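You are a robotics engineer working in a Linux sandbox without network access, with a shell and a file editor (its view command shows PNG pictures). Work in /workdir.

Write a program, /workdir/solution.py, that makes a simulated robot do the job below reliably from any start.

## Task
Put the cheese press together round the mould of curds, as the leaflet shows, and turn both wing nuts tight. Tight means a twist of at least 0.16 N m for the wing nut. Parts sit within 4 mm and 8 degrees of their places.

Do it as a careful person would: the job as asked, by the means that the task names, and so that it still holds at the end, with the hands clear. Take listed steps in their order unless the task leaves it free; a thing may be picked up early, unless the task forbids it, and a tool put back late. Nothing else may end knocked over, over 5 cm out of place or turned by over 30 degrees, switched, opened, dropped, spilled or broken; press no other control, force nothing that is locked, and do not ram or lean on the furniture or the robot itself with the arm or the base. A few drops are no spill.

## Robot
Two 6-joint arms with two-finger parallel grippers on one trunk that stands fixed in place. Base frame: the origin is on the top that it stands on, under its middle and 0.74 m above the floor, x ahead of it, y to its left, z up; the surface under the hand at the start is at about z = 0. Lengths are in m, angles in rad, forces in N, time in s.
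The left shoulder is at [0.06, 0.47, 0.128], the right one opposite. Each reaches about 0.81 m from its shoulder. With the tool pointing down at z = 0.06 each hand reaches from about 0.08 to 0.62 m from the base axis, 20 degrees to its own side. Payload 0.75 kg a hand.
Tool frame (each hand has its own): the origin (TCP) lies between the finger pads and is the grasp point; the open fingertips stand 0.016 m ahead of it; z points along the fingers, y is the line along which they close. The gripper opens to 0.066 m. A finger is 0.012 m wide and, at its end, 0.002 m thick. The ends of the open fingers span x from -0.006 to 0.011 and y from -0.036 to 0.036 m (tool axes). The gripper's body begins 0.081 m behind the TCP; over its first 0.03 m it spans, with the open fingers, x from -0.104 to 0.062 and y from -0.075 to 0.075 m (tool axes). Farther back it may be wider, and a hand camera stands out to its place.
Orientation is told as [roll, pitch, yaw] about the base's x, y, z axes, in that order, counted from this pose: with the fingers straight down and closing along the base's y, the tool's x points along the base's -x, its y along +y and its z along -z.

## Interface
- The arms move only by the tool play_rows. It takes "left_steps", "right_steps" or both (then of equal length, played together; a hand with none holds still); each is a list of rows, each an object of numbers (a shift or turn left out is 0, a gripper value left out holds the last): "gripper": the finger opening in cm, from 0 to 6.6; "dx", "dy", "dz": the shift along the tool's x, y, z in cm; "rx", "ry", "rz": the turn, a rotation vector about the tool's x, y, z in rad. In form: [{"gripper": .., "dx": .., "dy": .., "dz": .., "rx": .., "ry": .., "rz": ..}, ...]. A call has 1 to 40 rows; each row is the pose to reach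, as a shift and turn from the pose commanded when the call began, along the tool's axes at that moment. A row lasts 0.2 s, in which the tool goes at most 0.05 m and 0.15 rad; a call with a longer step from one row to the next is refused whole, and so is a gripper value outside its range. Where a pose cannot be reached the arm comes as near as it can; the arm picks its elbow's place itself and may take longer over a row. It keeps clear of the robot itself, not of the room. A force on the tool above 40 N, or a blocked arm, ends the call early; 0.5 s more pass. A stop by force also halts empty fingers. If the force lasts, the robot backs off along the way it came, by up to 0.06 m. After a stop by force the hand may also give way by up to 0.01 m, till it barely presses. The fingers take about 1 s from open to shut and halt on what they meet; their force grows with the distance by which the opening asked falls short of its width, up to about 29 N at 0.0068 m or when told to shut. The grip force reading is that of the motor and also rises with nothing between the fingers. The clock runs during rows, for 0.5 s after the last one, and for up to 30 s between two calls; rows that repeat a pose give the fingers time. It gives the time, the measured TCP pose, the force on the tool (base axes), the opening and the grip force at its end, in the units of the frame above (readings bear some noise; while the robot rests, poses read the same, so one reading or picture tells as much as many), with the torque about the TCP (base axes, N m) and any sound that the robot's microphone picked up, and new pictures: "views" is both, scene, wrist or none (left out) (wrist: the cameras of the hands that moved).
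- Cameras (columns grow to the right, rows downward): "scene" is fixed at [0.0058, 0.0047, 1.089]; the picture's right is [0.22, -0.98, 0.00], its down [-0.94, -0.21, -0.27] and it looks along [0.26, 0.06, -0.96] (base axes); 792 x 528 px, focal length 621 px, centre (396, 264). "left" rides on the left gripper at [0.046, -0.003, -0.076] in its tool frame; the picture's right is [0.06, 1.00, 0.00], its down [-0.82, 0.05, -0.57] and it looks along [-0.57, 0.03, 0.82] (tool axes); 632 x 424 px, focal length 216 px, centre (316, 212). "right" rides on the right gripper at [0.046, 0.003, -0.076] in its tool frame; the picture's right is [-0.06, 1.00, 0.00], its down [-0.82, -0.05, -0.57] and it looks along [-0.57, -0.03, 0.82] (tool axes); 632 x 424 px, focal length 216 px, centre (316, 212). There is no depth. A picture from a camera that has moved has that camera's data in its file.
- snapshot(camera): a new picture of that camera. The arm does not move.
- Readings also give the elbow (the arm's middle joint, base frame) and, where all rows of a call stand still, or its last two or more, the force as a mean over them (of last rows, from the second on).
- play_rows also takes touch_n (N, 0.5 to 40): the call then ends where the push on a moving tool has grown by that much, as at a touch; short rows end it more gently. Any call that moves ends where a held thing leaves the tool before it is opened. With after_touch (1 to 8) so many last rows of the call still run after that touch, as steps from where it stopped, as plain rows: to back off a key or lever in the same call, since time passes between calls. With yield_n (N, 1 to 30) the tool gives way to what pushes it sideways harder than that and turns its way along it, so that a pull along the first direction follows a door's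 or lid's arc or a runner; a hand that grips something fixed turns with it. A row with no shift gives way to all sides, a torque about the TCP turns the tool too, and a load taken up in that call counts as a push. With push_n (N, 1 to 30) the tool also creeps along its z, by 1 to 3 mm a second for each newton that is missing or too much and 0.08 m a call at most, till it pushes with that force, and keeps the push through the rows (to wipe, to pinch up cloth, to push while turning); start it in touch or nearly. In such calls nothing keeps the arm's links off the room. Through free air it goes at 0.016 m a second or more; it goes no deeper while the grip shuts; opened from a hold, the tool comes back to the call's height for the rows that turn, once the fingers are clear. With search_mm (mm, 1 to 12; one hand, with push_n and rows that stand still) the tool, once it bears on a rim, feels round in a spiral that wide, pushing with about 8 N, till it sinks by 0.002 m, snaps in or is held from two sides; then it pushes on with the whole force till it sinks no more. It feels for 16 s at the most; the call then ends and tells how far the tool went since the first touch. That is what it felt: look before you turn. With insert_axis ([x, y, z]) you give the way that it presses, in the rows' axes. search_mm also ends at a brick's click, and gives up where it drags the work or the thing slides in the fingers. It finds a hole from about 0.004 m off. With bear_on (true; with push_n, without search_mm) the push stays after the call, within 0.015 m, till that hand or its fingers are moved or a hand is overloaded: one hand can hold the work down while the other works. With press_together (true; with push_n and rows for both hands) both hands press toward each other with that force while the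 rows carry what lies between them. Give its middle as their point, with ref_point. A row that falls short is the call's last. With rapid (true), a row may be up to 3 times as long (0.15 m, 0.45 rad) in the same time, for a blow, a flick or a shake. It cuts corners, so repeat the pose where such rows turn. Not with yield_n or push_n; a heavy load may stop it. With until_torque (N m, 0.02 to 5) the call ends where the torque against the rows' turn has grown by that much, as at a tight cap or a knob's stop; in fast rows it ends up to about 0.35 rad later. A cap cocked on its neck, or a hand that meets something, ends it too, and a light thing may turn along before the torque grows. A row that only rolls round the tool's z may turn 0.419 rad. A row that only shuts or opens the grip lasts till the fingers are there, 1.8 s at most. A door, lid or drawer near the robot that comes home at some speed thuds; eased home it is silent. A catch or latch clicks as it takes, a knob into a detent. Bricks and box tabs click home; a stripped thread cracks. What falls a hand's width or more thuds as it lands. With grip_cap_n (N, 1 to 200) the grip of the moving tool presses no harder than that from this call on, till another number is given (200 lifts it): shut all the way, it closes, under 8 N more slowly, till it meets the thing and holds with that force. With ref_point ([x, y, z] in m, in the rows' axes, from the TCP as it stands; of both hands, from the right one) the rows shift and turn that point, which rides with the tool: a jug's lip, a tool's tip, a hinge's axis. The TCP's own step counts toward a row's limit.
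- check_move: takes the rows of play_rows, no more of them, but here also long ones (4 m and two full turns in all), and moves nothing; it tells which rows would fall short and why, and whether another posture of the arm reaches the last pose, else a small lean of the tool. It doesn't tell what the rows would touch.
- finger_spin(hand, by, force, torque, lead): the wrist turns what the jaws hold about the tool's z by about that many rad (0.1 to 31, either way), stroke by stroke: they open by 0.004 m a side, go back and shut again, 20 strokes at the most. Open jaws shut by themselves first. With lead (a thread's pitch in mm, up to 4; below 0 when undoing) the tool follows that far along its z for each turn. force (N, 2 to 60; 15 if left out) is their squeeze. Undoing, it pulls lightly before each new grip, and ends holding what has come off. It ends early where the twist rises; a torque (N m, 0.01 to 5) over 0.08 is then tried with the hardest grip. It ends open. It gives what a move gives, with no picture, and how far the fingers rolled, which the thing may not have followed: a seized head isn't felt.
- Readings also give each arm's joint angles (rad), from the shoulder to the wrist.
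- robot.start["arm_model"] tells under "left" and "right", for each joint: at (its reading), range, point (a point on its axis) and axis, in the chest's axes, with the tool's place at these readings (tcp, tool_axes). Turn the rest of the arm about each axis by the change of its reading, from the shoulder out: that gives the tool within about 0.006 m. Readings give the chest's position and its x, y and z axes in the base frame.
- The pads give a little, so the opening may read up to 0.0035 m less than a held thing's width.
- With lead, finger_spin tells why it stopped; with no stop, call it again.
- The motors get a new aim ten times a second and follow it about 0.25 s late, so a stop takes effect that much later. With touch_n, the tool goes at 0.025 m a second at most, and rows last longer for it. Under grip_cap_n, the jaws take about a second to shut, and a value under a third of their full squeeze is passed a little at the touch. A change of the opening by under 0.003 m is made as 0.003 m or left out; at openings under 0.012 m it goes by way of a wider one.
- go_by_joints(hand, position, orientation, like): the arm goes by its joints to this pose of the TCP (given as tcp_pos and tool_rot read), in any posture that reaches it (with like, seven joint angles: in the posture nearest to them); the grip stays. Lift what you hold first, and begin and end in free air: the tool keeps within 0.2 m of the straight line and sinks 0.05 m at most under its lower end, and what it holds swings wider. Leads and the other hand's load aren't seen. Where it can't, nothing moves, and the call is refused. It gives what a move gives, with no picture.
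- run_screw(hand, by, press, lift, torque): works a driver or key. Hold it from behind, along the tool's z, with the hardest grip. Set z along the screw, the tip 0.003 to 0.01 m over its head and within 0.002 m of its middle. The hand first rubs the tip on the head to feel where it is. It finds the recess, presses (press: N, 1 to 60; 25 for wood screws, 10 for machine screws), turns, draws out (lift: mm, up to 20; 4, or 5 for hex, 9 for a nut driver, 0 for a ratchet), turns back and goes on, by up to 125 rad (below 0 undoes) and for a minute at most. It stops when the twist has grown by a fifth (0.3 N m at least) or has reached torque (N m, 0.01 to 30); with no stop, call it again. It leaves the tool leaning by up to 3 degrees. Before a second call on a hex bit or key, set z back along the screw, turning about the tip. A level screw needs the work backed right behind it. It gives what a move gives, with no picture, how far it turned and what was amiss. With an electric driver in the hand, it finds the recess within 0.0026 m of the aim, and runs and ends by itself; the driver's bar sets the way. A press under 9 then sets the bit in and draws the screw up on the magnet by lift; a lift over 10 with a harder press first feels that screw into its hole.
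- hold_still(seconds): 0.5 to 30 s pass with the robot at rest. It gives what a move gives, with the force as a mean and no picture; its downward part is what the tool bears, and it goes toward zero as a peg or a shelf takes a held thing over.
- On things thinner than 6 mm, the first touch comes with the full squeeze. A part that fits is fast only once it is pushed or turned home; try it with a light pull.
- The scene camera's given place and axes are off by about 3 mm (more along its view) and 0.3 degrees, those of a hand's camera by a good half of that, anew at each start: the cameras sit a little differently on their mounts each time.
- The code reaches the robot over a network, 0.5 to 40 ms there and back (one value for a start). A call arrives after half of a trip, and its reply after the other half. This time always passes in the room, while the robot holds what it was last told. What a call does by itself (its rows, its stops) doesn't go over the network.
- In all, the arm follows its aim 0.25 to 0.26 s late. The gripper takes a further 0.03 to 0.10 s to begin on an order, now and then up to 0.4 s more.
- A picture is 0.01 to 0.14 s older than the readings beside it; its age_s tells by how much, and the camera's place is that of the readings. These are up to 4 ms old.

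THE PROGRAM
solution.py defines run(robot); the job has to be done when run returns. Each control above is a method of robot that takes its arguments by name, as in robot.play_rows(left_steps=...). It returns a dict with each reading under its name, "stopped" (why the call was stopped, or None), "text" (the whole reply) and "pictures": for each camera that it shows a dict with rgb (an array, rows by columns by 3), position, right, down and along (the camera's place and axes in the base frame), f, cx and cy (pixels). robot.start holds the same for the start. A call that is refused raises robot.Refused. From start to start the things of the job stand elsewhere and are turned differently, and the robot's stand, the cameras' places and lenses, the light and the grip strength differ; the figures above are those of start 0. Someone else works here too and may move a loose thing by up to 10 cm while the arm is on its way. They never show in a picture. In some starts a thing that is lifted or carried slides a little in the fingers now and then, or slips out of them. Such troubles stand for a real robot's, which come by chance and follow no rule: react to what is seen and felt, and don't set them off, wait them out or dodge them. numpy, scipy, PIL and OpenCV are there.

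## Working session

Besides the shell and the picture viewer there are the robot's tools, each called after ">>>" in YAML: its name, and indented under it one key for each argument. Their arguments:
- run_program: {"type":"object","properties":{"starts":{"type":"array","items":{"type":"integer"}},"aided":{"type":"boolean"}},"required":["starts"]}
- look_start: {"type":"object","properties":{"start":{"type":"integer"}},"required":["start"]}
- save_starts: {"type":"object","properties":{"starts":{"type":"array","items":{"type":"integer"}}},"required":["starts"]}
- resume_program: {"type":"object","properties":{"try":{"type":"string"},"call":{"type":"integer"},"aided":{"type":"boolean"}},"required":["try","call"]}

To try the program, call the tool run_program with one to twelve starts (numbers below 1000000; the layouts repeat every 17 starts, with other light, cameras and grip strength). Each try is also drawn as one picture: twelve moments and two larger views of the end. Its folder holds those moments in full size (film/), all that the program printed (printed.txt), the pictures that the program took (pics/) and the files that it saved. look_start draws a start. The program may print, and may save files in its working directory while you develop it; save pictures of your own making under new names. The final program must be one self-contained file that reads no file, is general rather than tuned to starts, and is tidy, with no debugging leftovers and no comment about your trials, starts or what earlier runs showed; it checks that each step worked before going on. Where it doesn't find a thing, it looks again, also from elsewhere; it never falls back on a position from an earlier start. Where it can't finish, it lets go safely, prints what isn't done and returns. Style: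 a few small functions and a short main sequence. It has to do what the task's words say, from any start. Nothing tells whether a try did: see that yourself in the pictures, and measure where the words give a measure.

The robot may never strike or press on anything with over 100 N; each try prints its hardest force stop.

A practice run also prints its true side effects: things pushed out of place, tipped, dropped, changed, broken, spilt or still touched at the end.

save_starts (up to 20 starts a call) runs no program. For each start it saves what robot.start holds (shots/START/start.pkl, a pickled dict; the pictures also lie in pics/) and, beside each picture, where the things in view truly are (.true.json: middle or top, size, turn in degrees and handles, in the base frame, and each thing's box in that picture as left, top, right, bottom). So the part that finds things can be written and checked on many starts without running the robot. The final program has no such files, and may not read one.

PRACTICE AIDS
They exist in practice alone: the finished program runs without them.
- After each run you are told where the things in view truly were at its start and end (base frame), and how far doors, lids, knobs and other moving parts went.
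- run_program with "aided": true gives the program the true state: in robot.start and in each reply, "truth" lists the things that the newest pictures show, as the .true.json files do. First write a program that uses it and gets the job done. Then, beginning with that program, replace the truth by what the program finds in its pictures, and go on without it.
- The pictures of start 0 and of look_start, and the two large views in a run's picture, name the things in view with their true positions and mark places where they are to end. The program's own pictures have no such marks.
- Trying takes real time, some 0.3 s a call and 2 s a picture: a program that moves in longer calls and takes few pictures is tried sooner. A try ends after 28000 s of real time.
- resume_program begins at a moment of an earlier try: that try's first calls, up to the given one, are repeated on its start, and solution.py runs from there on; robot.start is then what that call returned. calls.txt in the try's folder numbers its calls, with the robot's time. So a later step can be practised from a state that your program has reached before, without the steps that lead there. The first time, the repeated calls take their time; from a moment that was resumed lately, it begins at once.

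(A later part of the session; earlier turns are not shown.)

>>> run_program:
  starts: [51,57,52,56,58,59,60,63]
  aided: true

```text
start 51: the program ran to its end; ended at 3030 s after 1839 calls; force stops 0; side effects: none; picture: runs/052_start51/film.png
truly, at the start (base frame, m): cheese press base middle [0.403, 0.064, 0.1], turned -2.0 degrees; drip tray middle [0.453, 0.24, 0.007], turned -72.0 degrees; draining dish middle [0.222, 0.278, 0.011], turned -42.0 degrees; curd mould middle [0.354, -0.346, 0.035], turned 22.0 degrees; wooden follower middle [0.465, -0.198, 0.015], turned -154.0 degrees; pusher block middle [0.073, -0.169, 0.017], turned 125.0 degrees; pressure bar middle [0.213, -0.013, 0.01], turned -100.0 degrees; pressure gauge middle [0.405, 0.375, 0.036], turned -90.0 degrees; press spring middle [0.336, 0.482, 0.015], turned -72.0 degrees; brass collar middle [0.28, 0.445, 0.004], turned -169.0 degrees; press spring middle [0.414, -0.068, 0.015], turned 82.0 degrees; brass collar middle [0.08, -0.07, 0.004], turned -104.0 degrees; wing nut middle [0.115, 0.049, 0.008], turned -165.0 degrees; wing nut middle [0.217, -0.264, 0.008], turned -19.0 degrees; leaflet middle [0.684, -0.017, 0.133], turned -90.0 degrees
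truly, at the end (base frame, m): cheese press base middle [0.379, 0.076, 0.1], turned -11.0 degrees; drip tray middle [0.381, 0.076, 0.037], turned -49.0 degrees; draining dish middle [0.381, 0.076, 0.044], turned 47.0 degrees; curd mould middle [0.381, 0.076, 0.073], turned -27.0 degrees; wooden follower middle [0.38, 0.076, 0.101], turned -159.0 degrees; pusher block middle [0.381, 0.075, 0.115], turned 152.0 degrees; pressure bar middle [0.379, 0.076, 0.142], turned -11.0 degrees; pressure gauge middle [0.379, 0.076, 0.166], turned 171.0 degrees; press spring middle [0.466, 0.06, 0.167], turned -34.0 degrees; brass collar middle [0.293, 0.093, 0.186], turned -143.0 degrees; press spring middle [0.293, 0.093, 0.167], turned 37.0 degrees; brass collar middle [0.466, 0.06, 0.186], turned -11.0 degrees; wing nut middle [0.293, 0.093, 0.202], turned -30.0 degrees; wing nut middle [0.466, 0.06, 0.202], turned -35.0 degrees
Setback: the follower does not lie as it did
Setback: the follower does not lie as it did
done

start 57: the program ran to its end; ended at 3874 s after 2198 calls; force stops 0; side effects: none; picture: runs/052_start57/film.png
truly, at the start (base frame, m): cheese press base middle [0.405, -0.042, 0.1], turned -3.0 degrees; drip tray middle [0.446, 0.144, 0.007], turned -52.0 degrees; draining dish middle [0.22, 0.145, 0.011], turned -2.0 degrees; curd mould middle [0.337, -0.2, 0.035], turned -89.0 degrees; wooden follower middle [0.427, -0.446, 0.015], turned 134.0 degrees; pusher block middle [0.051, -0.217, 0.017], turned 46.0 degrees; pressure bar middle [0.215, -0.07, 0.01], turned -90.0 degrees; pressure gauge middle [0.405, 0.275, 0.036], turned -90.0 degrees; press spring middle [0.543, 0.334, 0.015], turned -22.0 degrees; brass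 collar middle [0.205, 0.316, 0.004], turned -131.0 degrees; press spring middle [0.449, -0.242, 0.015], turned 157.0 degrees; brass collar middle [0.121, -0.151, 0.004], turned -29.0 degrees; wing nut middle [0.012, 0.128, 0.008], turned 139.0 degrees; wing nut middle [0.258, 0.016, 0.008], turned 104.0 degrees; leaflet middle [0.678, -0.068, 0.133], turned -88.0 degrees
truly, at the end (base frame, m): cheese press base middle [0.402, -0.046, 0.1], turned 16.0 degrees; drip tray middle [0.403, -0.046, 0.037], turned 4.0 degrees; draining dish middle [0.402, -0.045, 0.044], turned 117.0 degrees; curd mould middle [0.401, -0.046, 0.073], turned -121.0 degrees; wooden follower middle [0.4, -0.046, 0.101], turned 165.0 degrees; pusher block middle [0.4, -0.045, 0.115], turned -79.0 degrees; pressure bar middle [0.401, -0.046, 0.142], turned -164.0 degrees; pressure gauge middle [0.401, -0.046, 0.166], turned -164.0 degrees; brass collar middle [0.317, -0.071, 0.186], turned -34.0 degrees; press spring middle [0.486, -0.022, 0.167], turned 126.0 degrees; brass collar middle [0.486, -0.022, 0.186], turned -135.0 degrees; wing nut middle [0.487, -0.022, 0.202], turned -171.0 degrees; wing nut middle [0.317, -0.07, 0.202], turned 164.0 degrees
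Setback: the press does not slide as it should
Setback: the right arm was stopped in row 20 (right hand): the held thing left the tool; the commanded pose is now the measured one
Setback: there is no clear way for the right arm
Setback: the right arm was stopped in row 21 (right hand): the held thing left the tool; the commanded pose is now the measured one
Setback: the press does not slide as it should
done

start 52: the program ran to its end; ended at 1560 s after 706 calls; force stops 0; side effects: none; picture: runs/052_start52/film.png
truly, at the start (base frame, m): cheese press base middle [0.486, -0.084, 0.1], turned 79.0 degrees; drip tray middle [0.457, 0.138, 0.007], turned 91.0 degrees; draining dish middle [0.276, 0.071, 0.011], turned -29.0 degrees; curd mould middle [0.284, -0.281, 0.035], turned -124.0 degrees; wooden follower middle [0.484, -0.296, 0.015], turned -120.0 degrees; pusher block middle [0.144, -0.302, 0.017], turned -39.0 degrees; pressure bar middle [0.229, -0.139, 0.01], turned -20.0 degrees; press spring middle [0.573, 0.28, 0.015], turned 46.0 degrees; brass collar middle [0.212, 0.283, 0.004], turned 25.0 degrees; press spring middle [0.466, -0.459, 0.015], turned -92.0 degrees; brass collar middle [0.276, -0.396, 0.004], turned 17.0 degrees; wing nut middle [0.297, 0.212, 0.008], turned -168.0 degrees; wing nut middle [0.364, -0.391, 0.008], turned 64.0 degrees; leaflet middle [0.694, -0.07, 0.133], turned -90.0 degrees
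truly, at the end (base frame, m): cheese press base middle [0.486, -0.084, 0.1], turned 79.0 degrees; drip tray middle [0.487, -0.084, 0.037], turned 18.0 degrees; draining dish middle [0.486, -0.084, 0.044], turned -56.0 degrees; curd mould middle [0.486, -0.084, 0.073], turned -64.0 degrees; wooden follower middle [0.487, -0.083, 0.101], turned -89.0 degrees; pusher block middle [0.487, -0.083, 0.115], turned -89.0 degrees; pressure bar middle [0.487, -0.084, 0.142], turned 79.0 degrees; pressure gauge middle [0.487, -0.085, 0.166], turned 79.0 degrees; press spring middle [0.573, 0.28, 0.015], turned 46.0 degrees; brass collar middle [0.212, 0.283, 0.004], turned 25.0 degrees; press spring middle [0.466, -0.459, 0.015], turned -92.0 degrees; brass collar middle [0.276, -0.396, 0.004], turned 17.0 degrees; wing nut middle [0.297, 0.212, 0.008], turned -168.0 degrees; wing nut middle [0.364, -0.391, 0.008], turned 64.0 degrees
Setback: TEST DROP of the block
Setback: TEST DROP of the gauge
done

start 56: the program ran to its end; ended at 2020 s after 1190 calls; force stops 0; side effects: none; picture: runs/052_start56/film.png
truly, at the start (base frame, m): cheese press base middle [0.268, 0.017, 0.1], turned -90.0 degrees; drip tray middle [0.551, 0.378, 0.007], turned 179.0 degrees; draining dish middle [0.169, 0.317, 0.011], turned 104.0 degrees; curd mould middle [0.282, -0.239, 0.035], turned 174.0 degrees; wooden follower middle [0.451, 0.049, 0.015], turned 95.0 degrees; pusher block middle [0.409, -0.203, 0.017], turned -161.0 degrees; pressure bar middle [0.114, 0.094, 0.01], turned 108.0 degrees; pressure gauge middle [0.355, 0.375, 0.036], turned -90.0 degrees; press spring middle [0.321, 0.202, 0.015], turned -83.0 degrees; brass collar middle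 [0.467, 0.137, 0.004], turned 171.0 degrees; press spring middle [0.025, -0.14, 0.015], turned -132.0 degrees; brass collar middle [0.123, -0.157, 0.004], turned -57.0 degrees; wing nut middle [0.378, 0.18, 0.008], turned -155.0 degrees; wing nut middle [0.212, -0.33, 0.008], turned 28.0 degrees; leaflet middle [0.636, -0.008, 0.133], turned -93.0 degrees
truly, at the end (base frame, m): cheese press base middle [0.268, 0.017, 0.1], turned -90.0 degrees; drip tray middle [0.267, 0.017, 0.037], turned 153.0 degrees; draining dish middle [0.268, 0.017, 0.044], turned 4.0 degrees; curd mould middle [0.268, 0.016, 0.073], turned -127.0 degrees; wooden follower middle [0.268, 0.016, 0.101], turned 85.0 degrees; pusher block middle [0.269, 0.016, 0.115], turned 84.0 degrees; pressure bar middle [0.267, 0.017, 0.142], turned 90.0 degrees; pressure gauge middle [0.267, 0.017, 0.166], turned 90.0 degrees; press spring middle [0.321, 0.202, 0.015], turned -83.0 degrees; brass collar middle [0.47, 0.193, 0.004], turned 170.0 degrees; press spring middle [0.025, -0.14, 0.015], turned -132.0 degrees; brass collar middle [0.123, -0.157, 0.004], turned -57.0 degrees; wing nut middle [0.378, 0.18, 0.008], turned -155.0 degrees; wing nut middle [0.212, -0.33, 0.008], turned 28.0 degrees
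Setback: TEST DROP of the block
Setback: the right arm was stopped in row 4 (right hand): the held thing left the tool; the commanded pose is now the measured one
Setback: the bar does not go in
Setback: the left arm was stopped in row 4 (left hand): the held thing left the tool; the commanded pose is now the measured one
Setback: TEST DROP of the gauge
done

start 58: the program ran to its end; ended at 1476 s after 664 calls; force stops 0; side effects: none; picture: runs/052_start58/film.png
truly, at the start (base frame, m): cheese press base middle [0.346, -0.06, 0.1], turned -92.0 degrees; drip tray middle [0.462, 0.14, 0.007], turned 84.0 degrees; draining dish middle [0.284, 0.168, 0.011], turned -72.0 degrees; curd mould middle [0.509, -0.079, 0.035], turned -53.0 degrees; wooden follower middle [0.277, -0.515, 0.015], turned -51.0 degrees; pusher block middle [0.399, -0.347, 0.017], turned -29.0 degrees; pressure bar middle [0.161, -0.158, 0.01], turned 51.0 degrees; pressure gauge middle [0.405, 0.275, 0.036], turned -90.0 degrees; press spring middle [0.145, 0.298, 0.015], turned -56.0 degrees; brass collar middle [0.149, 0.159, 0.004], turned 143.0 degrees; press spring middle [0.335, -0.229, 0.015], turned -109.0 degrees; brass collar middle [0.216, -0.31, 0.004], turned 177.0 degrees; wing nut middle [0.536, 0.264, 0.008], turned -31.0 degrees; wing nut middle [0.295, -0.393, 0.008], turned 125.0 degrees; leaflet middle [0.695, -0.062, 0.133], turned -90.0 degrees
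truly, at the end (base frame, m): cheese press base middle [0.346, -0.06, 0.1], turned -92.0 degrees; drip tray middle [0.346, -0.061, 0.037], turned 66.0 degrees; draining dish middle [0.346, -0.059, 0.044], turned -152.0 degrees; curd mould middle [0.346, -0.06, 0.073], turned -114.0 degrees; wooden follower middle [0.346, -0.06, 0.101], turned 8.0 degrees; pusher block middle [0.347, -0.06, 0.115], turned 10.0 degrees; pressure bar middle [0.346, -0.061, 0.142], turned 88.0 degrees; pressure gauge middle [0.346, -0.061, 0.166], turned 87.0 degrees; press spring middle [0.145, 0.298, 0.015], turned -56.0 degrees; brass collar middle [0.149, 0.159, 0.004], turned 143.0 degrees; press spring middle [0.335, -0.229, 0.015], turned -109.0 degrees; brass collar middle [0.216, -0.31, 0.004], turned 177.0 degrees; wing nut middle [0.536, 0.264, 0.008], turned -31.0 degrees; wing nut middle [0.295, -0.393, 0.008], turned 125.0 degrees
Setback: TEST DROP of the block
Setback: TEST DROP of the gauge
done

start 59: the program ran to its end; ended at 1495 s after 708 calls; force stops 0; side effects: none; picture: runs/052_start59/film.png
truly, at the start (base frame, m): cheese press base middle [0.326, -0.056, 0.1], turned 171.0 degrees; drip tray middle [0.449, 0.131, 0.007], turned -104.0 degrees; draining dish middle [0.282, 0.133, 0.011], turned -72.0 degrees; curd mould middle [0.281, -0.317, 0.035], turned -81.0 degrees; wooden follower middle [0.428, -0.238, 0.015], turned 2.0 degrees; pusher block middle [0.08, -0.286, 0.017], turned 102.0 degrees; pressure bar middle [0.162, -0.074, 0.01], turned -90.0 degrees; pressure gauge middle [0.355, 0.275, 0.036], turned -90.0 degrees; press spring middle [0.089, 0.231, 0.015], turned -39.0 degrees; brass collar middle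 [0.1, 0.275, 0.004], turned -11.0 degrees; press spring middle [0.372, -0.468, 0.015], turned 125.0 degrees; brass collar middle [0.084, -0.04, 0.004], turned -153.0 degrees; wing nut middle [0.174, 0.113, 0.008], turned 139.0 degrees; wing nut middle [0.187, -0.42, 0.008], turned 12.0 degrees; leaflet middle [0.644, -0.071, 0.133], turned -89.0 degrees
truly, at the end (base frame, m): cheese press base middle [0.326, -0.056, 0.1], turned 171.0 degrees; drip tray middle [0.327, -0.056, 0.037], turned -100.0 degrees; draining dish middle [0.327, -0.056, 0.044], turned 5.0 degrees; curd mould middle [0.326, -0.055, 0.073], turned -152.0 degrees; wooden follower middle [0.327, -0.056, 0.101], turned 7.0 degrees; pusher block middle [0.327, -0.056, 0.115], turned 91.0 degrees; pressure bar middle [0.326, -0.055, 0.142], turned 171.0 degrees; pressure gauge middle [0.326, -0.055, 0.166], turned 171.0 degrees; press spring middle [0.089, 0.231, 0.015], turned -39.0 degrees; brass collar middle [0.1, 0.275, 0.004], turned -11.0 degrees; press spring middle [0.372, -0.468, 0.015], turned 125.0 degrees; brass collar middle [0.084, -0.04, 0.004], turned -153.0 degrees; wing nut middle [0.174, 0.113, 0.008], turned 139.0 degrees; wing nut middle [0.187, -0.42, 0.008], turned 12.0 degrees; dairy towel middle [0.63, -0.47, 0.008], turned -82.0 degrees
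Setback: TEST DROP of the block
Setback: TEST DROP of the gauge
done

start 60: the program ran to its end; ended at 1513 s after 695 calls; force stops 0; side effects: none; picture: runs/052_start60/film.png
truly, at the start (base frame, m): cheese press base middle [0.436, -0.061, 0.1], turned 12.0 degrees; drip tray middle [0.384, 0.138, 0.007], turned 45.0 degrees; draining dish middle [0.149, 0.072, 0.011], turned -69.0 degrees; curd mould middle [0.076, -0.185, 0.035], turned 90.0 degrees; wooden follower middle [0.498, -0.26, 0.015], turned 162.0 degrees; pusher block middle [0.323, -0.512, 0.017], turned 144.0 degrees; pressure bar middle [0.263, -0.162, 0.01], turned -95.0 degrees; pressure gauge middle [0.405, 0.275, 0.036], turned -90.0 degrees; press spring middle [0.185, 0.296, 0.015], turned -139.0 degrees; brass collar middle [0.298, 0.364, 0.004], turned 84.0 degrees; press spring middle [0.385, -0.311, 0.015], turned 90.0 degrees; brass collar middle [0.247, -0.374, 0.004], turned -123.0 degrees; wing nut middle [0.449, 0.294, 0.008], turned -122.0 degrees; wing nut middle [0.181, -0.335, 0.008], turned 17.0 degrees; leaflet middle [0.689, -0.103, 0.133], turned -88.0 degrees
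truly, at the end (base frame, m): cheese press base middle [0.436, -0.061, 0.1], turned 12.0 degrees; drip tray middle [0.436, -0.062, 0.037], turned 147.0 degrees; draining dish middle [0.437, -0.061, 0.044], turned -115.0 degrees; curd mould middle [0.437, -0.061, 0.073], turned -3.0 degrees; wooden follower middle [0.437, -0.061, 0.101], turned 161.0 degrees; pusher block middle [0.437, -0.061, 0.115], turned -70.0 degrees; pressure bar middle [0.436, -0.062, 0.142], turned -168.0 degrees; pressure gauge middle [0.437, -0.062, 0.166], turned -168.0 degrees; press spring middle [0.185, 0.296, 0.015], turned -139.0 degrees; brass collar middle [0.298, 0.364, 0.004], turned 84.0 degrees; press spring middle [0.385, -0.311, 0.015], turned 90.0 degrees; brass collar middle [0.247, -0.374, 0.004], turned -123.0 degrees; wing nut middle [0.449, 0.294, 0.008], turned -122.0 degrees; wing nut middle [0.181, -0.335, 0.008], turned 17.0 degrees
Setback: TEST DROP of the block
Setback: TEST DROP of the gauge
done

start 63: the program ran to its end; ended at 1704 s after 762 calls; force stops 0; side effects: none; picture: runs/052_start63/film.png
truly, at the start (base frame, m): cheese press base middle [0.415, 0.076, 0.1], turned 175.0 degrees; drip tray middle [0.461, 0.294, 0.007], turned 41.0 degrees; draining dish middle [0.288, 0.29, 0.011], turned -86.0 degrees; curd mould middle [0.211, -0.146, 0.035], turned -2.0 degrees; wooden follower middle [0.429, -0.089, 0.015], turned 19.0 degrees; pusher block middle [0.422, -0.354, 0.017], turned -40.0 degrees; pressure bar middle [0.202, 0.09, 0.01], turned 73.0 degrees; pressure gauge middle [0.405, 0.425, 0.036], turned -90.0 degrees; press spring middle [0.199, 0.304, 0.015], turned 99.0 degrees; brass collar middle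 [0.264, 0.445, 0.004], turned -142.0 degrees; press spring middle [0.073, -0.135, 0.015], turned -155.0 degrees; brass collar middle [0.074, 0.028, 0.004], turned -8.0 degrees; wing nut middle [0.434, 0.546, 0.008], turned 28.0 degrees; wing nut middle [0.152, -0.274, 0.008], turned -59.0 degrees; dairy towel middle [0.68, -0.32, 0.008], turned -82.0 degrees; garden cabbage middle [0.67, -0.78, 0.068], turned -90.0 degrees
truly, at the end (base frame, m): cheese press base middle [0.415, 0.076, 0.1], turned 175.0 degrees; drip tray middle [0.415, 0.075, 0.037], turned 50.0 degrees; draining dish middle [0.416, 0.076, 0.044], turned 2.0 degrees; curd mould middle [0.416, 0.076, 0.073], turned -9.0 degrees; wooden follower middle [0.415, 0.076, 0.101], turned -1.0 degrees; pusher block middle [0.415, 0.077, 0.115], turned -144.0 degrees; pressure bar middle [0.416, 0.076, 0.142], turned -5.0 degrees; pressure gauge middle [0.433, 0.418, 0.015], turned -81.0 degrees; press spring middle [0.199, 0.304, 0.015], turned 99.0 degrees; brass collar middle [0.264, 0.445, 0.004], turned -142.0 degrees; press spring middle [0.073, -0.135, 0.015], turned -155.0 degrees; brass collar middle [0.074, 0.028, 0.004], turned -8.0 degrees; wing nut middle [0.434, 0.546, 0.008], turned 28.0 degrees; wing nut middle [0.152, -0.274, 0.008], turned -59.0 degrees
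Setback: TEST DROP of the block
Setback: TEST DROP of the gauge
Setback: the gauge does not lie as it did
Setback: the gauge does not lie as it did
Setback: no way is found to bring the gauge to its place
Setback: no way is found to bring the gauge to its place
Setback: no way is found to bring the gauge to its place
Setback: no way is found to bring the gauge to its place
Setback: no way is found to bring the gauge to its place
NOT DONE fit the gauge
```

```bash
cd /workdir; sed -n '/^== collar/,$p' runs/052_start57/all.txt | grep -E '^## |hauled|SETBACK|press in scene|^== (start|tight|centre|slide)|stack|^\.gap 0.00' | uniq | awk '/press in scene/ && !d {next} {print; d=/hauled/||(d&&/press in scene/)}' | cut -c1-150 | head -90
```

```text
## collar right cost 2.9 pick [85.  0. 32.] put [-2.  0. 32.] 
## drag right 0.131 > 0.070 22 [-75.41   0.    52.  ]
.gap 0.0075 0.0075
   hauled [  1.03 -10.15  -3.45] [ 4.5 12.1 -0.8]
.   press in scene [-9.84 10.45  0.17  0.14 -0.29  8.06] 0.84/0.82
## drag left 0.073 > -0.003 9 [-45.27   0.    60.  ]
.gap 0.0072 0.0075
   hauled [-65.14 -39.28   1.05] [22.6 -2.6 -5.5]
   hauled [-34.8  -18.84   0.99] [17.9 -6.4 -4.4]
   hauled [-33.39 -17.92   1.12] [21.8 -7.8 -5. ]
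.   press in scene [-2.53  0.59 -1.74  0.04  0.05  0.27] 0.83/0.82
## drag left 0.035 > -0.001 5 [-45.33   0.    70.  ]
.gap 0.0072 0.0075
   hauled [-29.36 -16.23   1.9 ] [ 19.  -12.6  -6.2]
   hauled [-27.39 -17.12   1.82] [20.4 -8.7 -7.5]
   hauled [-24.97 -17.67   1.53] [20.5 -7.6 -6.9]
.   press in scene [ 2.17 10.16 -1.64  0.15  0.22  1.85] 0.85/0.85
## drag left 0.025 > -0.002 4 [-45.34   0.    70.  ]
.gap 0.0075 0.0075
   hauled [-25.1  -13.28   1.11] [ 16.4 -11.2  -7. ]
   hauled [-23.39 -13.92   1.2 ] [ 18.3 -11.   -6.3]
   hauled [-21.9  -14.25   1.13] [19.1 -6.7 -7.4]
.   press in scene [ 2.28  6.8  -1.19  0.04  0.32  1.02] 0.84/0.84
## drag left 0.022 > -0.002 4 [-45.34   0.    70.  ]
.gap 0.0075 0.0075
   hauled [-24.56 -11.57  -0.63] [ 16.7 -11.8  -5.3]
   hauled [-20.88 -13.17  -0.77] [17.5 -9.8 -6.3]
   hauled [-17.87 -14.1   -0.67] [17.9 -6.7 -6.1]
SETBACK call 1117 log 118: the press does not slide as it should
## nut left cost 10.3 pick [-74.  -0.  50.] put [141.  27. -40.] RELAY
.gap 0.0093 0.0103
## nut right cost 2.2 pick [100.   0.   0.] put [3. 0. 0.] 
## nut left cost 10.2 pick [-62.  -0.  50.] put [102. -27. -40.] RELAY
.gap 0.0093 0.0103
## nut right cost 3.1 pick [40.  0.  0.] put [7. 0. 0.] 
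== start_nuts call 1328 cpu 307
   stack t(1,1) d(0,1) m(0,2) f(0,2) b(-1,3) b(1,1)
## rim right [-26.    -0.13  41.71]
.gap 0.0033 0.003
   stack t(1,0) d(1,1) m(1,0) f(1,1) b(0,1) b(1,0)
== centre_mould call 1369 cpu 318
== tighten call 2020 cpu 367
## drag right 0.218 > 0.070 16 [60.87  0.   70.  ]
.gap 0.0072 0.0075
SETBACK call 2028 log 176: the right arm was stopped in row 20 (right hand): the held thing left the tool; the commanded pose is now the measured one
SETBACK call 2033 log 176: there is no clear way for the right arm
## drag right 0.170 > 0.066 12 [45.63  0.   70.  ]
.gap 0.0075 0.0075
SETBACK call 2047 log 176: the right arm was stopped in row 21 (right hand): the held thing left the tool; the commanded pose is now the measured one
## drag right 0.123 > 0.057 8 [-30.34   0.    60.  ]
.gap 0.0075 0.0075
   hauled [5.2  5.43 6.68] [ -8.4 -16.1   5.6]
.   press in scene [-14.63  -7.89   0.4    0.36  -0.2   -5.63] 0.79/0.72
## drag right 0.067 > 0.049 3 [-45.52   0.    70.  ]
.gap 0.0072 0.0075
   hauled [-1.45  8.87  4.1 ] [ -6.7 -15.5   7.5]
.   press in scene [-5.57 -2.48 -0.03  0.49 -0.47 -0.68] 0.80/0.74
## drag left 0.061 > 0.043 5 [-30.21   0.    60.  ]
.gap 0.0072 0.0075
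   hauled [27.98 20.76  3.88] [-21.2  11.1   5.5]
   hauled [20.28 22.95  3.76] [-19.5   7.6   5.3]
   hauled [13.06 23.59  3.87] [-20.7   7.8   6.9]
.   press in scene [ -7.59 -13.79  -0.48   0.36  -0.31  -4.95] 0.81/0.75
## drag right 0.048 > 0.028 3 [-60.49   0.    60.  ]
.gap 0.0075 0.0075
   hauled [-0.51  7.04  0.24] [ -4.6 -16.3   6.3]
.   press in scene [-0.08  1.92 -1.03  0.3  -0.21 -1.37] 0.81/0.76
## drag right 0.038 > 0.028 2 [-60.49   0.    60.  ]
.gap 0.0072 0.0075
   hauled [-1.    7.02 -0.43] [ -5.3 -17.3   7.4]
SETBACK call 2130 log 176: the press does not slide as it should
## drag right 0.038 > 0.028 2 [-60.59   0.    70.  ]
.gap 0.0072 0.0075
   hauled [1.9  7.87 0.48] [ -8.1 -16.7   6.5]
.   press in scene [ 0.08  1.57 -1.56  0.31 -0.34 -1.22] 0.82/0.76
## drag right 0.038 > 0.028 2 [-60.49   0.    60.  ]
.gap 0.0072 0.0075
   hauled [-0.19  7.66  0.21] [ -5.9 -17.8   7. ]
.   press in scene [-0.12  1.51 -1.01  0.29 -0.31 -1.21] 0.82/0.76
## drag right 0.038 > 0.028 2 [-60.49   0.    60.  ]
.gap 0.0072 0.0075
   hauled [-0.03  8.09 -0.91] [ -6.5 -17.7   8.7]
.   press in scene [ 0.2   1.23 -2.25  0.28 -0.25 -1.06] 0.82/0.76
## drag left 0.038 > 0.028 2 [60.38  0.   60.  ]
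.gap 0.0075 0.0075
   hauled [1.42 4.26 1.46] [  3.9 -20.4  -0.1]
.   press in scene [-2.69 -3.77 -1.17  0.22 -0.23  0.33] 0.81/0.76
== slide_press call 2197 cpu 428
```

```bash
cd /workdir && sed -n '/^## bar/,/^== bar/p' runs/052_start56/all.txt | grep -E -v '^\.(   |gap|at)|near|scene' | sed -E 's/views .* (bar [0-9])/views \1/' | awk '/peck/{n++; if(n>1)next} !/peck/{n=0} {print}' | cut -c1-150 | head -50; grep -n 'scene collar' runs/052_start56/all.txt | cut -c1-100
```

```text
## bar left cost 3.5 pick [10.  0. 12.] put [-24.   0.  12.] 
.[75] pick bar: moved [ 0.6   0.09 -0.38 -0.07 -0.32  0.09] sup 0.99/0.99 n 152
.[76] pick bar: moved [ 0.1  -0.44 -2.13 -0.14 -0.01 -0.08] sup 0.99/0.98 n 142
.[77] in hand bar: moved [ 0.32 -1.03 -1.86 -0.94 -0.22 -0.16] sup 0.84/0.81 n 56
.[78] 2 views bar 0.90/0.90/403 moved [-2.22  1.49  1.09  0.3  -0.01 -0.12]
   believed [ -0.4  -1.5 209.1   0.6   0.2  -0. ] true [ -1.  -1. 208. 230.   0.]
   peck [0. 0.] left 72.1
.[79] in hand bar: moved [ 2.81 -0.81 -1.17 -0.45 -1.21  0.25] sup 0.92/0.88 n 56
.[80] 2 views bar 0.90/0.89/470 moved [-2.6   1.88  1.32  0.03  1.07 -0.13]
   believed [ -1.1  -1.5 210.1  -0.    1.1  -0.1] true [  0.   0. 209. 230.   0.]
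   peck [0. 0.] left 72.6
.[81] in hand bar: moved [ 2.44 -1.78 -1.19 -0.   -0.42  0.09] sup 0.88/0.86 n 56
.[82] 2 views bar 0.95/0.92/465 moved [-1.23  0.75  1.13  0.17  0.41 -0.13]
   believed [ -1.6  -0.6 209.2   0.9   0.6  -0.1] true [ -2.  -1. 207. 231.   0.]
   peck [0. 0.] left 74.2
.[83] in hand bar: moved [ 1.31 -0.37 -0.69  0.04 -0.81  0.26] sup 0.94/0.90 n 56
.[84] 2 views bar 0.93/0.91/491 moved [-0.3   0.61  0.19 -0.19  0.08 -0.19]
   believed [  0.3   0.2 207.6   0.2   0.4   0.1] true [  0.   0. 206. 228.   1.]
   peck [0. 0.] left 66.1
SETBACK call 966 log 85: the bar does not go in
== setback call 966 cpu 152
.[85] pick bar: moved [-0.04 -0.01  0.17 -0.13  0.3   0.  ] sup 1.00/1.00 n 356
## bar left cost 3.7 pick [ 9.  0. 12.] put [-23.   0.  12.] 
.[87] pick bar: moved [ 0.24  0.27 -0.7  -0.21  0.03  0.01] sup 0.97/0.97 n 114
.[88] pick bar: moved [ 0.22 -0.69 -2.04 -0.63 -0.28 -0.16] sup 0.96/0.93 n 68
SETBACK call 1007 log 89: the left arm was stopped in row 4 (left hand): the held thing left the tool; the commanded pose is now the measured one
== setback call 1007 cpu 156
.[89] pick bar: moved [-0.07 -0.04  0.33 -0.66  2.01 -0.  ] sup 1.00/1.00 n 354
## bar left cost 3.8 pick [11.  0.  0.] put [-25.   0.   0.] 
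.[91] pick bar: moved [ 0.93  0.59  0.58 -0.33  0.48  0.1 ] sup 0.99/0.99 n 278
.[92] pick bar: moved [ 0.11  0.94 -1.    0.05 -0.43 -0.06] sup 0.97/0.91 n 267
.[93] in hand bar: moved [ 0.11  0.   -1.22  0.41  0.14  0.02] sup 0.90/0.77 n 211
.[94] 3 views bar 0.72/0.69/669 moved [-3.85  1.49 -0.87  0.48 -0.81 -0.11]
   believed [ -2.   -1.9 208.6   0.8  -0.5  -0.2] true [ -2.  -1. 207. 230.   0.]
   peck [0. 0.] left -0.2
.[95] 2 views bar 0.91/0.89/545 moved [ 0.38 -0.65  0.2   0.15 -0.39  0.23]
   believed [  0.7   0.4 132.2   0.1  -0.4   0. ] true [  0.   0. 132. 152.   0.]
== bar call 1084 cpu 169
12:.[0] scene collar [472. 147.] lean 0 score 0.67 off 11
13:.[0] scene collar [ 126. -150.] lean 0 score 0.44 off 8
29:.[0] scene collar [472. 141.] lean 0 score 0.67 off 6
30:.[0] scene collar [ 127. -158.] lean 0 score 0.44 off 4
```

```bash
cd /workdir && ls && wc -l src/*.py && cat src/j_drag.py
```

```text
an1.py
an10.py
an11.py
an12.py
an13.py
an14.py
an15.py
an16.py
an17.py
an18.py
an19.py
an2.py
an20.py
an21.py
an22.py
an3.py
an30.py
an31.py
an32.py
an33.pkl
an33.py
an34.py
an35.py
an36.py
an37.py
an38.py
an39.py
an4.py
an40.py
an41.py
an42.py
an43.py
an44.py
an45.py
an46.py
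an47.py
an48.py
an49.py
an5.py
an50.py
an51.py
an52.py
an53.py
an54.py
an55.py
an56.py
an57.py
an58.py
an6.py
an7.py
an8.py
an9.py
bound.pkl
build.sh
cent.pkl
clean_048.py
dbg.py
dev
e1.py
ed.py
final.py
fit11.pkl
fit16.pkl
fit3.pkl
fit4.pkl
fit5.pkl
lay.py
lg.sh
lib.py
mk.sh
pecks.py
pics
pics.py
runs
sheet.py
shots
show.py
solution.py
src
src_033
src_034
src_037
src_038
src_043
src_048
src_051
stack.py
start0
t1.py
t2.py
t20.py
t21.py
t22.py
t23.py
t24.py
t25.py
t26.py
t27.py
t28.py
t29.py
t3.py
t30.py
t31.py
t32.py
t33.py
t34.py
t35.py
t36.py
t37.py
t38.py
t39.py
t4.py
t40.py
t41.py
t42.py
t43.py
t44.py
t45.py
t5.py
v
when.py
    91 src/a_geo.py
   105 src/b_shapes.py
   251 src/c_sight.py
   308 src/d_arm.py
   154 src/e_room.py
    67 src/f_calibrate.py
   315 src/g_survey.py
   491 src/h_handle.py
    77 src/i_nuts.py
   143 src/j_drag.py
   138 src/k_main.py
  2140 total

# ---------------------------------------------------------------- sliding the press

RODS = np.array([[ROD_X, 0, 0], [-ROD_X, 0, 0]])
EASY_REACH, TRAIL_LENGTH = 0.475, 0.225
BACK = pose([0, 0, -0.035])
RIM_GRIPS = tilted(*((0, 0, side * 50.2, 62.5, 7.5, 3, 18) for side in (1, -1)))


def out_of_reach(room, T):
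    """By how much, with the base at pose T, a rod is too far away for a hand to stand upright over it."""
    return max(min(norm((rod - arm.shoulder)[:2]) for arm in room.arms) for rod in apply(T, RODS)) - EASY_REACH


def out_of_place(room, T):
    """How far, with the base at pose T, a rod is from where it stood at first."""
    return norm(apply(T, RODS) - apply(room.home, RODS), axis=1).max()


def dragged(T, rod, shift):
    """The base's pose once one of its rods has been moved by a small shift."""
    out = unit(T[:3, :3] @ rod)
    spun = moved(T, spin=np.cross(out, shift) / TRAIL_LENGTH)
    return moved(spun, apply(T, rod) + shift - apply(spun, rod))


def drags(room, excess):
    """Straight moves of a rod that lessen an excess and touch nothing: cost, rod, the base's poses; the best first."""
    press = room.fitted()
    obstacles = Obstacles(room.fixed + room.things(*press), table=False)
    points = np.vstack([apply(part.seat, part.skin[::2]) for part in press])
    needed, found = min(0.015, obstacles.distance(apply(room.base.T, points)) - 2 * MM), []
    for rod, angle in itertools.product(RODS, np.arange(0, 360, 8) * DEG):
        poses, best = [room.base.T], excess(room, room.base.T) - 0.006
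        while len(poses) < 22 and best > 0:
            poses = poses + [dragged(poses[-1], rod, 0.01 * turn(Z * angle)[:, 0])]
            clearance, left = obstacles.distance(apply(poses[-1], points)), excess(room, poses[-1])
            if clearance < needed:
                break
            if left < best:
                best = left
                found.append((max(left, 0) + 0.001 * len(poses) - 0.5 * clearance, rod, poses))
    return sorted(found, key=lambda drag: drag[0])


def rod_holds(room, rod, poses):
    """The ways to hold a rod low down all along a drag, as the arm and its hand's first and last pose; the best first."""
    press, options = room.fitted(), []
    start = apply(poses[0], rod) + 0.05 * Z
    around = Obstacles(room.fixed + room.things(*press))
    own = Obstacles([(part.shape, part.seat) for part in press])
    for arm, heading, tilt in itertools.product(room.arms, np.arange(-120, 121, 15) * DEG, np.array([52, 60, 70]) * DEG):
        hand = arm.posed([*arm.stance(pose(start))[:3], heading, 0, tilt]) @ pose([-PAD_X * MM, 0, -0.007])
        stages = [(moved(hand, apply(T, rod) - apply(poses[0], rod)), T) for T in poses[::4] + poses[-1:]]
        stages = [(H @ BACK, T) for H, T in (stages[0], stages[-1])] + stages
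        strain = max(arm.strain(H) for H, _ in stages)
        if strain < np.inf:
            bodies = [(arm.body(H, 0.03), T) for H, T in stages]
            clearance = min(min(around.distance(body) / 2, own.distance(apply(inv(T), body))) for body, T in bodies)
            if clearance > 0.006:
                options.append((strain + 0.02 / clearance, arm, hand, stages[-1][0]))
    return [option[1:] for option in sorted(options, key=lambda option: option[0])]


def can_leave_rod(room, arm, hand, T):
    """Whether a hand on a rod has a clear way back while the base stands at pose T."""
    present = room.base.T
    room.move_base(T)
    clear = room.can_leave(arm, hand @ BACK)
    room.move_base(present)
    return clear


def plan_drag(room, excess):
    """The best drag for which an arm gets to the rod and away again: arm, first and last hand pose, the base's poses."""
    options = ((*hold, poses) for _, rod, poses in drags(room, excess)[:300] for hold in rod_holds(room, rod, poses)[:3])
    for arm, first, last, poses in itertools.islice(options, 90):
        if can_leave_rod(room, arm, first, poses[0]) and can_leave_rod(room, arm, last, poses[-1]):
            return arm, first, last, poses
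    raise Setback("there is no room to slide the press")


def haul(arm, T):
    """Takes the hand to pose T against a load; the soft arm has to aim beyond it."""
    onward = unit(arm.miss(T) * [1, 1, 0])
    arm.go(T, 0.005)
    for _ in range(3):
        say("   hauled", arm.miss(T) * 1e3, arm.force)
        if arm.miss(T) @ onward > 0.014:
            arm.nudge(0.012 * onward)
    arm.relax()


def slide_press(room, excess, allowed):
    """Slides the press by one of its rods till an excess, out_of_reach or out_of_place, is less than allowed."""
    for _ in range(5):
        look_round(room)
        if excess(room, room.base.T) < allowed:
            return
        arm, hand, last, poses = plan_drag(room, excess)
        say("## drag", arm.side, "%.3f > %.3f" % (excess(room, poses[0]), excess(room, poses[-1])), len(poses), np.degrees(arm.stance(hand)[3:]))
        room.travel(arm, hand @ BACK, 0.03)
        arm.go(hand, 0.01)
        arm.settle(hand, 1.5 * MM)
        arm.set_gap(0.0)
        check_grip(arm, 7.5 * MM, "rod")
        haul(arm, last)
        room.move_base(poses[min(round(norm((arm.hand - hand)[:2, 3]) / 0.01), len(poses) - 1)])
        arm.set_gap(0.03)
        arm.go(arm.hand @ BACK, 0.01)
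    raise Setback("the press does not slide as it should")


def shift_mould(room, mould):
    """Takes the fitted mould by its rim, if a hand gets there, and slides it to the middle of the base."""
    found = holds(room, mould, mould.T, among=itertools.product(room.arms, RIM_GRIPS))
    for arm, grip in sorted(found, key=lambda key: found[key][0]):
        on_mould = inv(mould.T) @ found[arm, grip][1]
        room.park(arm.other)
        if room.travel_to_any(arm, [moved(mould.T @ on_mould, Z * HOVER)], grip.opening) and press_view(room, arm, mould, 0):
            say("## rim", arm.side, np.degrees(arm.stance(arm.hand)[3:]))
            reach_round(arm, mould, mould.T @ on_mould, grip)
            arm.set_gap(0.0)
            check_grip(arm, grip.width, "mould")
            arm.settle(moved(mould.T @ on_mould, (room.base.T - mould.T)[:3, 3] * [1, 1, 0]), 0.5 * MM)
            return let_go(arm)


def centre_mould(room):
    """Sees to it that the mould still stands in the middle, which sliding the press may have changed."""
    mould = next(part for part in room.fitted() if part.kind == "mould")
    look_round(room)
    for within in (2 * MM, 2.4 * MM, 3 * MM, 3.5 * MM):
        if not measure(room, mould, 0.5):
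            raise Setback("the mould does not show where it was put")
        report(room, None, mould)
        say("   stack", true_stack(room))
        count_as_fitted(room, mould, levelled(inv(room.base.T) @ mould.T, mould.seat[2, 3]))
        if norm(mould.seat[:2, 3]) < within:
            return
        shift_mould(room, mould)
    raise Setback("the mould does not stay in the middle")
```

```bash
cd /workdir && cat src/k_main.py && cat final.py && cat build.sh
```

```text
# ---------------------------------------------------------------- the job

Step = namedtuple("Step", "kind guide seat entry")
# The leaflet's order: each part, what guides it, where it sits on the base (x, z) and the height from which it is guided (mm).
STEPS = [[Step(kind, guide, pose([x * MM, 0, z * MM]), entry * MM) for x in xs] for kind, guide, xs, z, entry in (
    ("tray", "base", [0], 30, 38), ("dish", "base", [0], 33, 43), ("mould", "dish", [0], 38, 55),
    ("follower", "mould", [0], 86, 108), ("block", "follower", [0], 98, 116), ("bar", "base", [0], 132, 199.2),
    ("gauge", "bar", [0], 132, 152), ("spring", "base", [88, -88], 152, 199.2),
    ("collar", "base", [88, -88], 182, 199.2), ("nut", "base", [88, -88], 198, 199.2))]


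def is_done(room, step):
    return any(part.kind == step.kind and norm(part.seat[:2, 3] - step.seat[:2, 3]) < 0.03 for part in room.fitted())


def choose(room, parts, steps):
    """Pairs the loose parts with the open steps; returns the easiest pair and the part's holds at both places."""
    seats = [room.base.T @ step.seat for step in steps]
    starts = {part: pick_holds(room, part, part.T) for part in parts}
    ends = [holds(room, parts[0], seat, rise_at(step), True) for seat, step in zip(seats, steps)]

    def cost(pair):
        part, n = pair
        return min([carry.cost for carry in carries(starts[part], ends[n])] + [30 + norm((part.T - seats[n])[:2, 3])])

    pairings = [list(zip(parts, order)) for order in itertools.permutations(range(len(steps)), len(parts))]
    part, n = min(min(pairings, key=lambda pairs: sum(map(cost, pairs))), key=cost)
    return part, steps[n], starts[part], ends[n]


def fetch(room, parts, steps):
    """Carries one of the parts to its seat; one that no grip takes all the way is put down elsewhere first."""
    room.park(*room.arms)
    part, step, starts, ends = choose(room, parts, steps)
    carry, all_the_way = plan_carry(room, part, starts, ends, rise_at(step))
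    note_plan(part, carry, all_the_way)
    rest = carry.end @ inv(carry.start) @ part.T
    room.begun = None
    room.failed.append((carry.arm, carry.grip))
    pick(room, part, carry)
    if not all_the_way:
        set_down(room, carry.arm, rest)
    else:
        put_in(room, carry, step)
        if part.kind == "nut":
            count_as_fitted(room, part, on_seat(room, part, step))
        else:
            check_seat(room, part, step)
    room.failed.pop()


def fit_parts(room, steps):
    """Fits the parts of one kind.  One that was lost on its way and is not on the table may be on its seat."""
    kind = steps[0].kind
    for _ in range(4 * len(steps)):
        if not (steps := [step for step in steps if not is_done(room, step)]):
            return
        look_round(room)
        parts = find(room, kind)
        if room.begun and missing(room, kind):
            check_seat(room, *room.begun)
        elif parts:
            fetch(room, parts, steps)
        else:
            raise Setback("no %s can be found" % kind)
        checkpoint(room, kind)
    raise Setback("the %s does not get to its place" % kind)


def start_nuts(room):
    """Starts both nuts on their rods, for which a hand has to be able to stand upright over each."""
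    slide_press(room, out_of_reach, 0.02)
    fit_parts(room, STEPS[-1])


def get_ready(room):
    """Lifts both hands out of the way and finds where their cameras sit."""
    for arm in room.arms:
        inwards = unit((arm.shoulder - arm.hand[:3, 3]) * [1, 1, 0])
        arm.nudge(np.clip(0.275 - arm.hand[2, 3], 0.01, 0.055) * (Z + 0.75 * inwards))
        arm.reset(arm.posed(PARKED))
        arm.find_mount([arm.lens, arm.picture()])


def make_safe(room):
    """Draws the hands back from whatever they were doing, and puts down a loose part that is still held."""
    readings = room.robot.hold_still(seconds=1)
    for arm in sorted(room.arms, key=lambda arm: arm.held is not None):
        part = arm.held
        arm.take(readings)
        over_press = part and norm((part.T - room.base.T)[:2, 3]) < 0.11
        if part and arm.gap > SHUT and not (part.kind == "nut" and over_press and holds_fast(arm)):
            arm.nudge(Z * max(ROD_TOP + 0.03 - part.T[2, 3] if over_press else 0, 0.02))
            arm.reset(arm.hand)
            put_aside(room, arm)
            room.begun = None
        elif not arm.parked:
            room.parts, arm.held = [p for p in room.parts if p is not part], None
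            arm.set_gap(min(OPEN, arm.gap + 0.014))
            back = -0.03 * arm.hand[:3, 2]
            room_behind = Obstacles(room.fixed, table=False).distance(arm.body(moved(arm.hand, back), OPEN)) > 0.012
            arm.nudge(Z * 0.015 + back * room_behind)
            arm.reset(arm.hand)


def clear_off(room):
    make_safe(room)
    room.park(*room.arms)


def persist(room, action, *arguments):
    """Tries an action till it works, eight times at most; tells whether it did."""
    for attempt in range(8):
        try:
            if attempt:
                make_safe(room)
            action(room, *arguments)
            checkpoint(room, action.__name__)
            return True
        except (Setback, room.robot.Refused, ValueError) as setback:
            print("Setback:", setback)
            note_setback(room)
    return False


JOBS = [("clear the view", get_ready), ("find the base", survey), ("find the parts", take_stock),
        *(("fit the %s%s" % (steps[0].kind, "s" * (len(steps) - 1)), fit_parts, steps) for steps in STEPS[:-1]),
        ("start the wing nuts", start_nuts), ("centre the mould", centre_mould), ("tighten the wing nuts", tighten),
        ("leave the press where it stood", slide_press, out_of_place, 0.037)]


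def run(robot):
    room, left = Room(robot), JOBS.copy()
    while left and persist(room, *left[0][1:]):
        left.pop(0)
    if not persist(room, clear_off):
        left.append(("take the hands clear", clear_off))
    print("Not done: " + ", ".join(job[0] for job in left) if left else "The press is put together and both wing nuts are tight.")
"""Builds solution.py from src/ without the development hooks."""
import glob,re
s=''.join(open(f).read().strip('\n')+'\n\n\n' for f in sorted(glob.glob('src/*.py'))).rstrip('\n')+'\n'
s=re.sub(r'^ +(say|note|note_all|note_seen|note_plan|note_setback|report|checkpoint)\(.*\n','',s,flags=re.M)
assert not re.search(r'\b(say|note\w*|report|checkpoint|mm|true_rel)\(|LAST|truth',s)
open('solution.py','w').write(s)
compile(s,'solution.py','exec'); print(len(s.splitlines()),'lines')
#!/bin/bash
# usage: build.sh [dev files...]
cat src/*.py > lib.py
cat lib.py "$@" > solution.py
```

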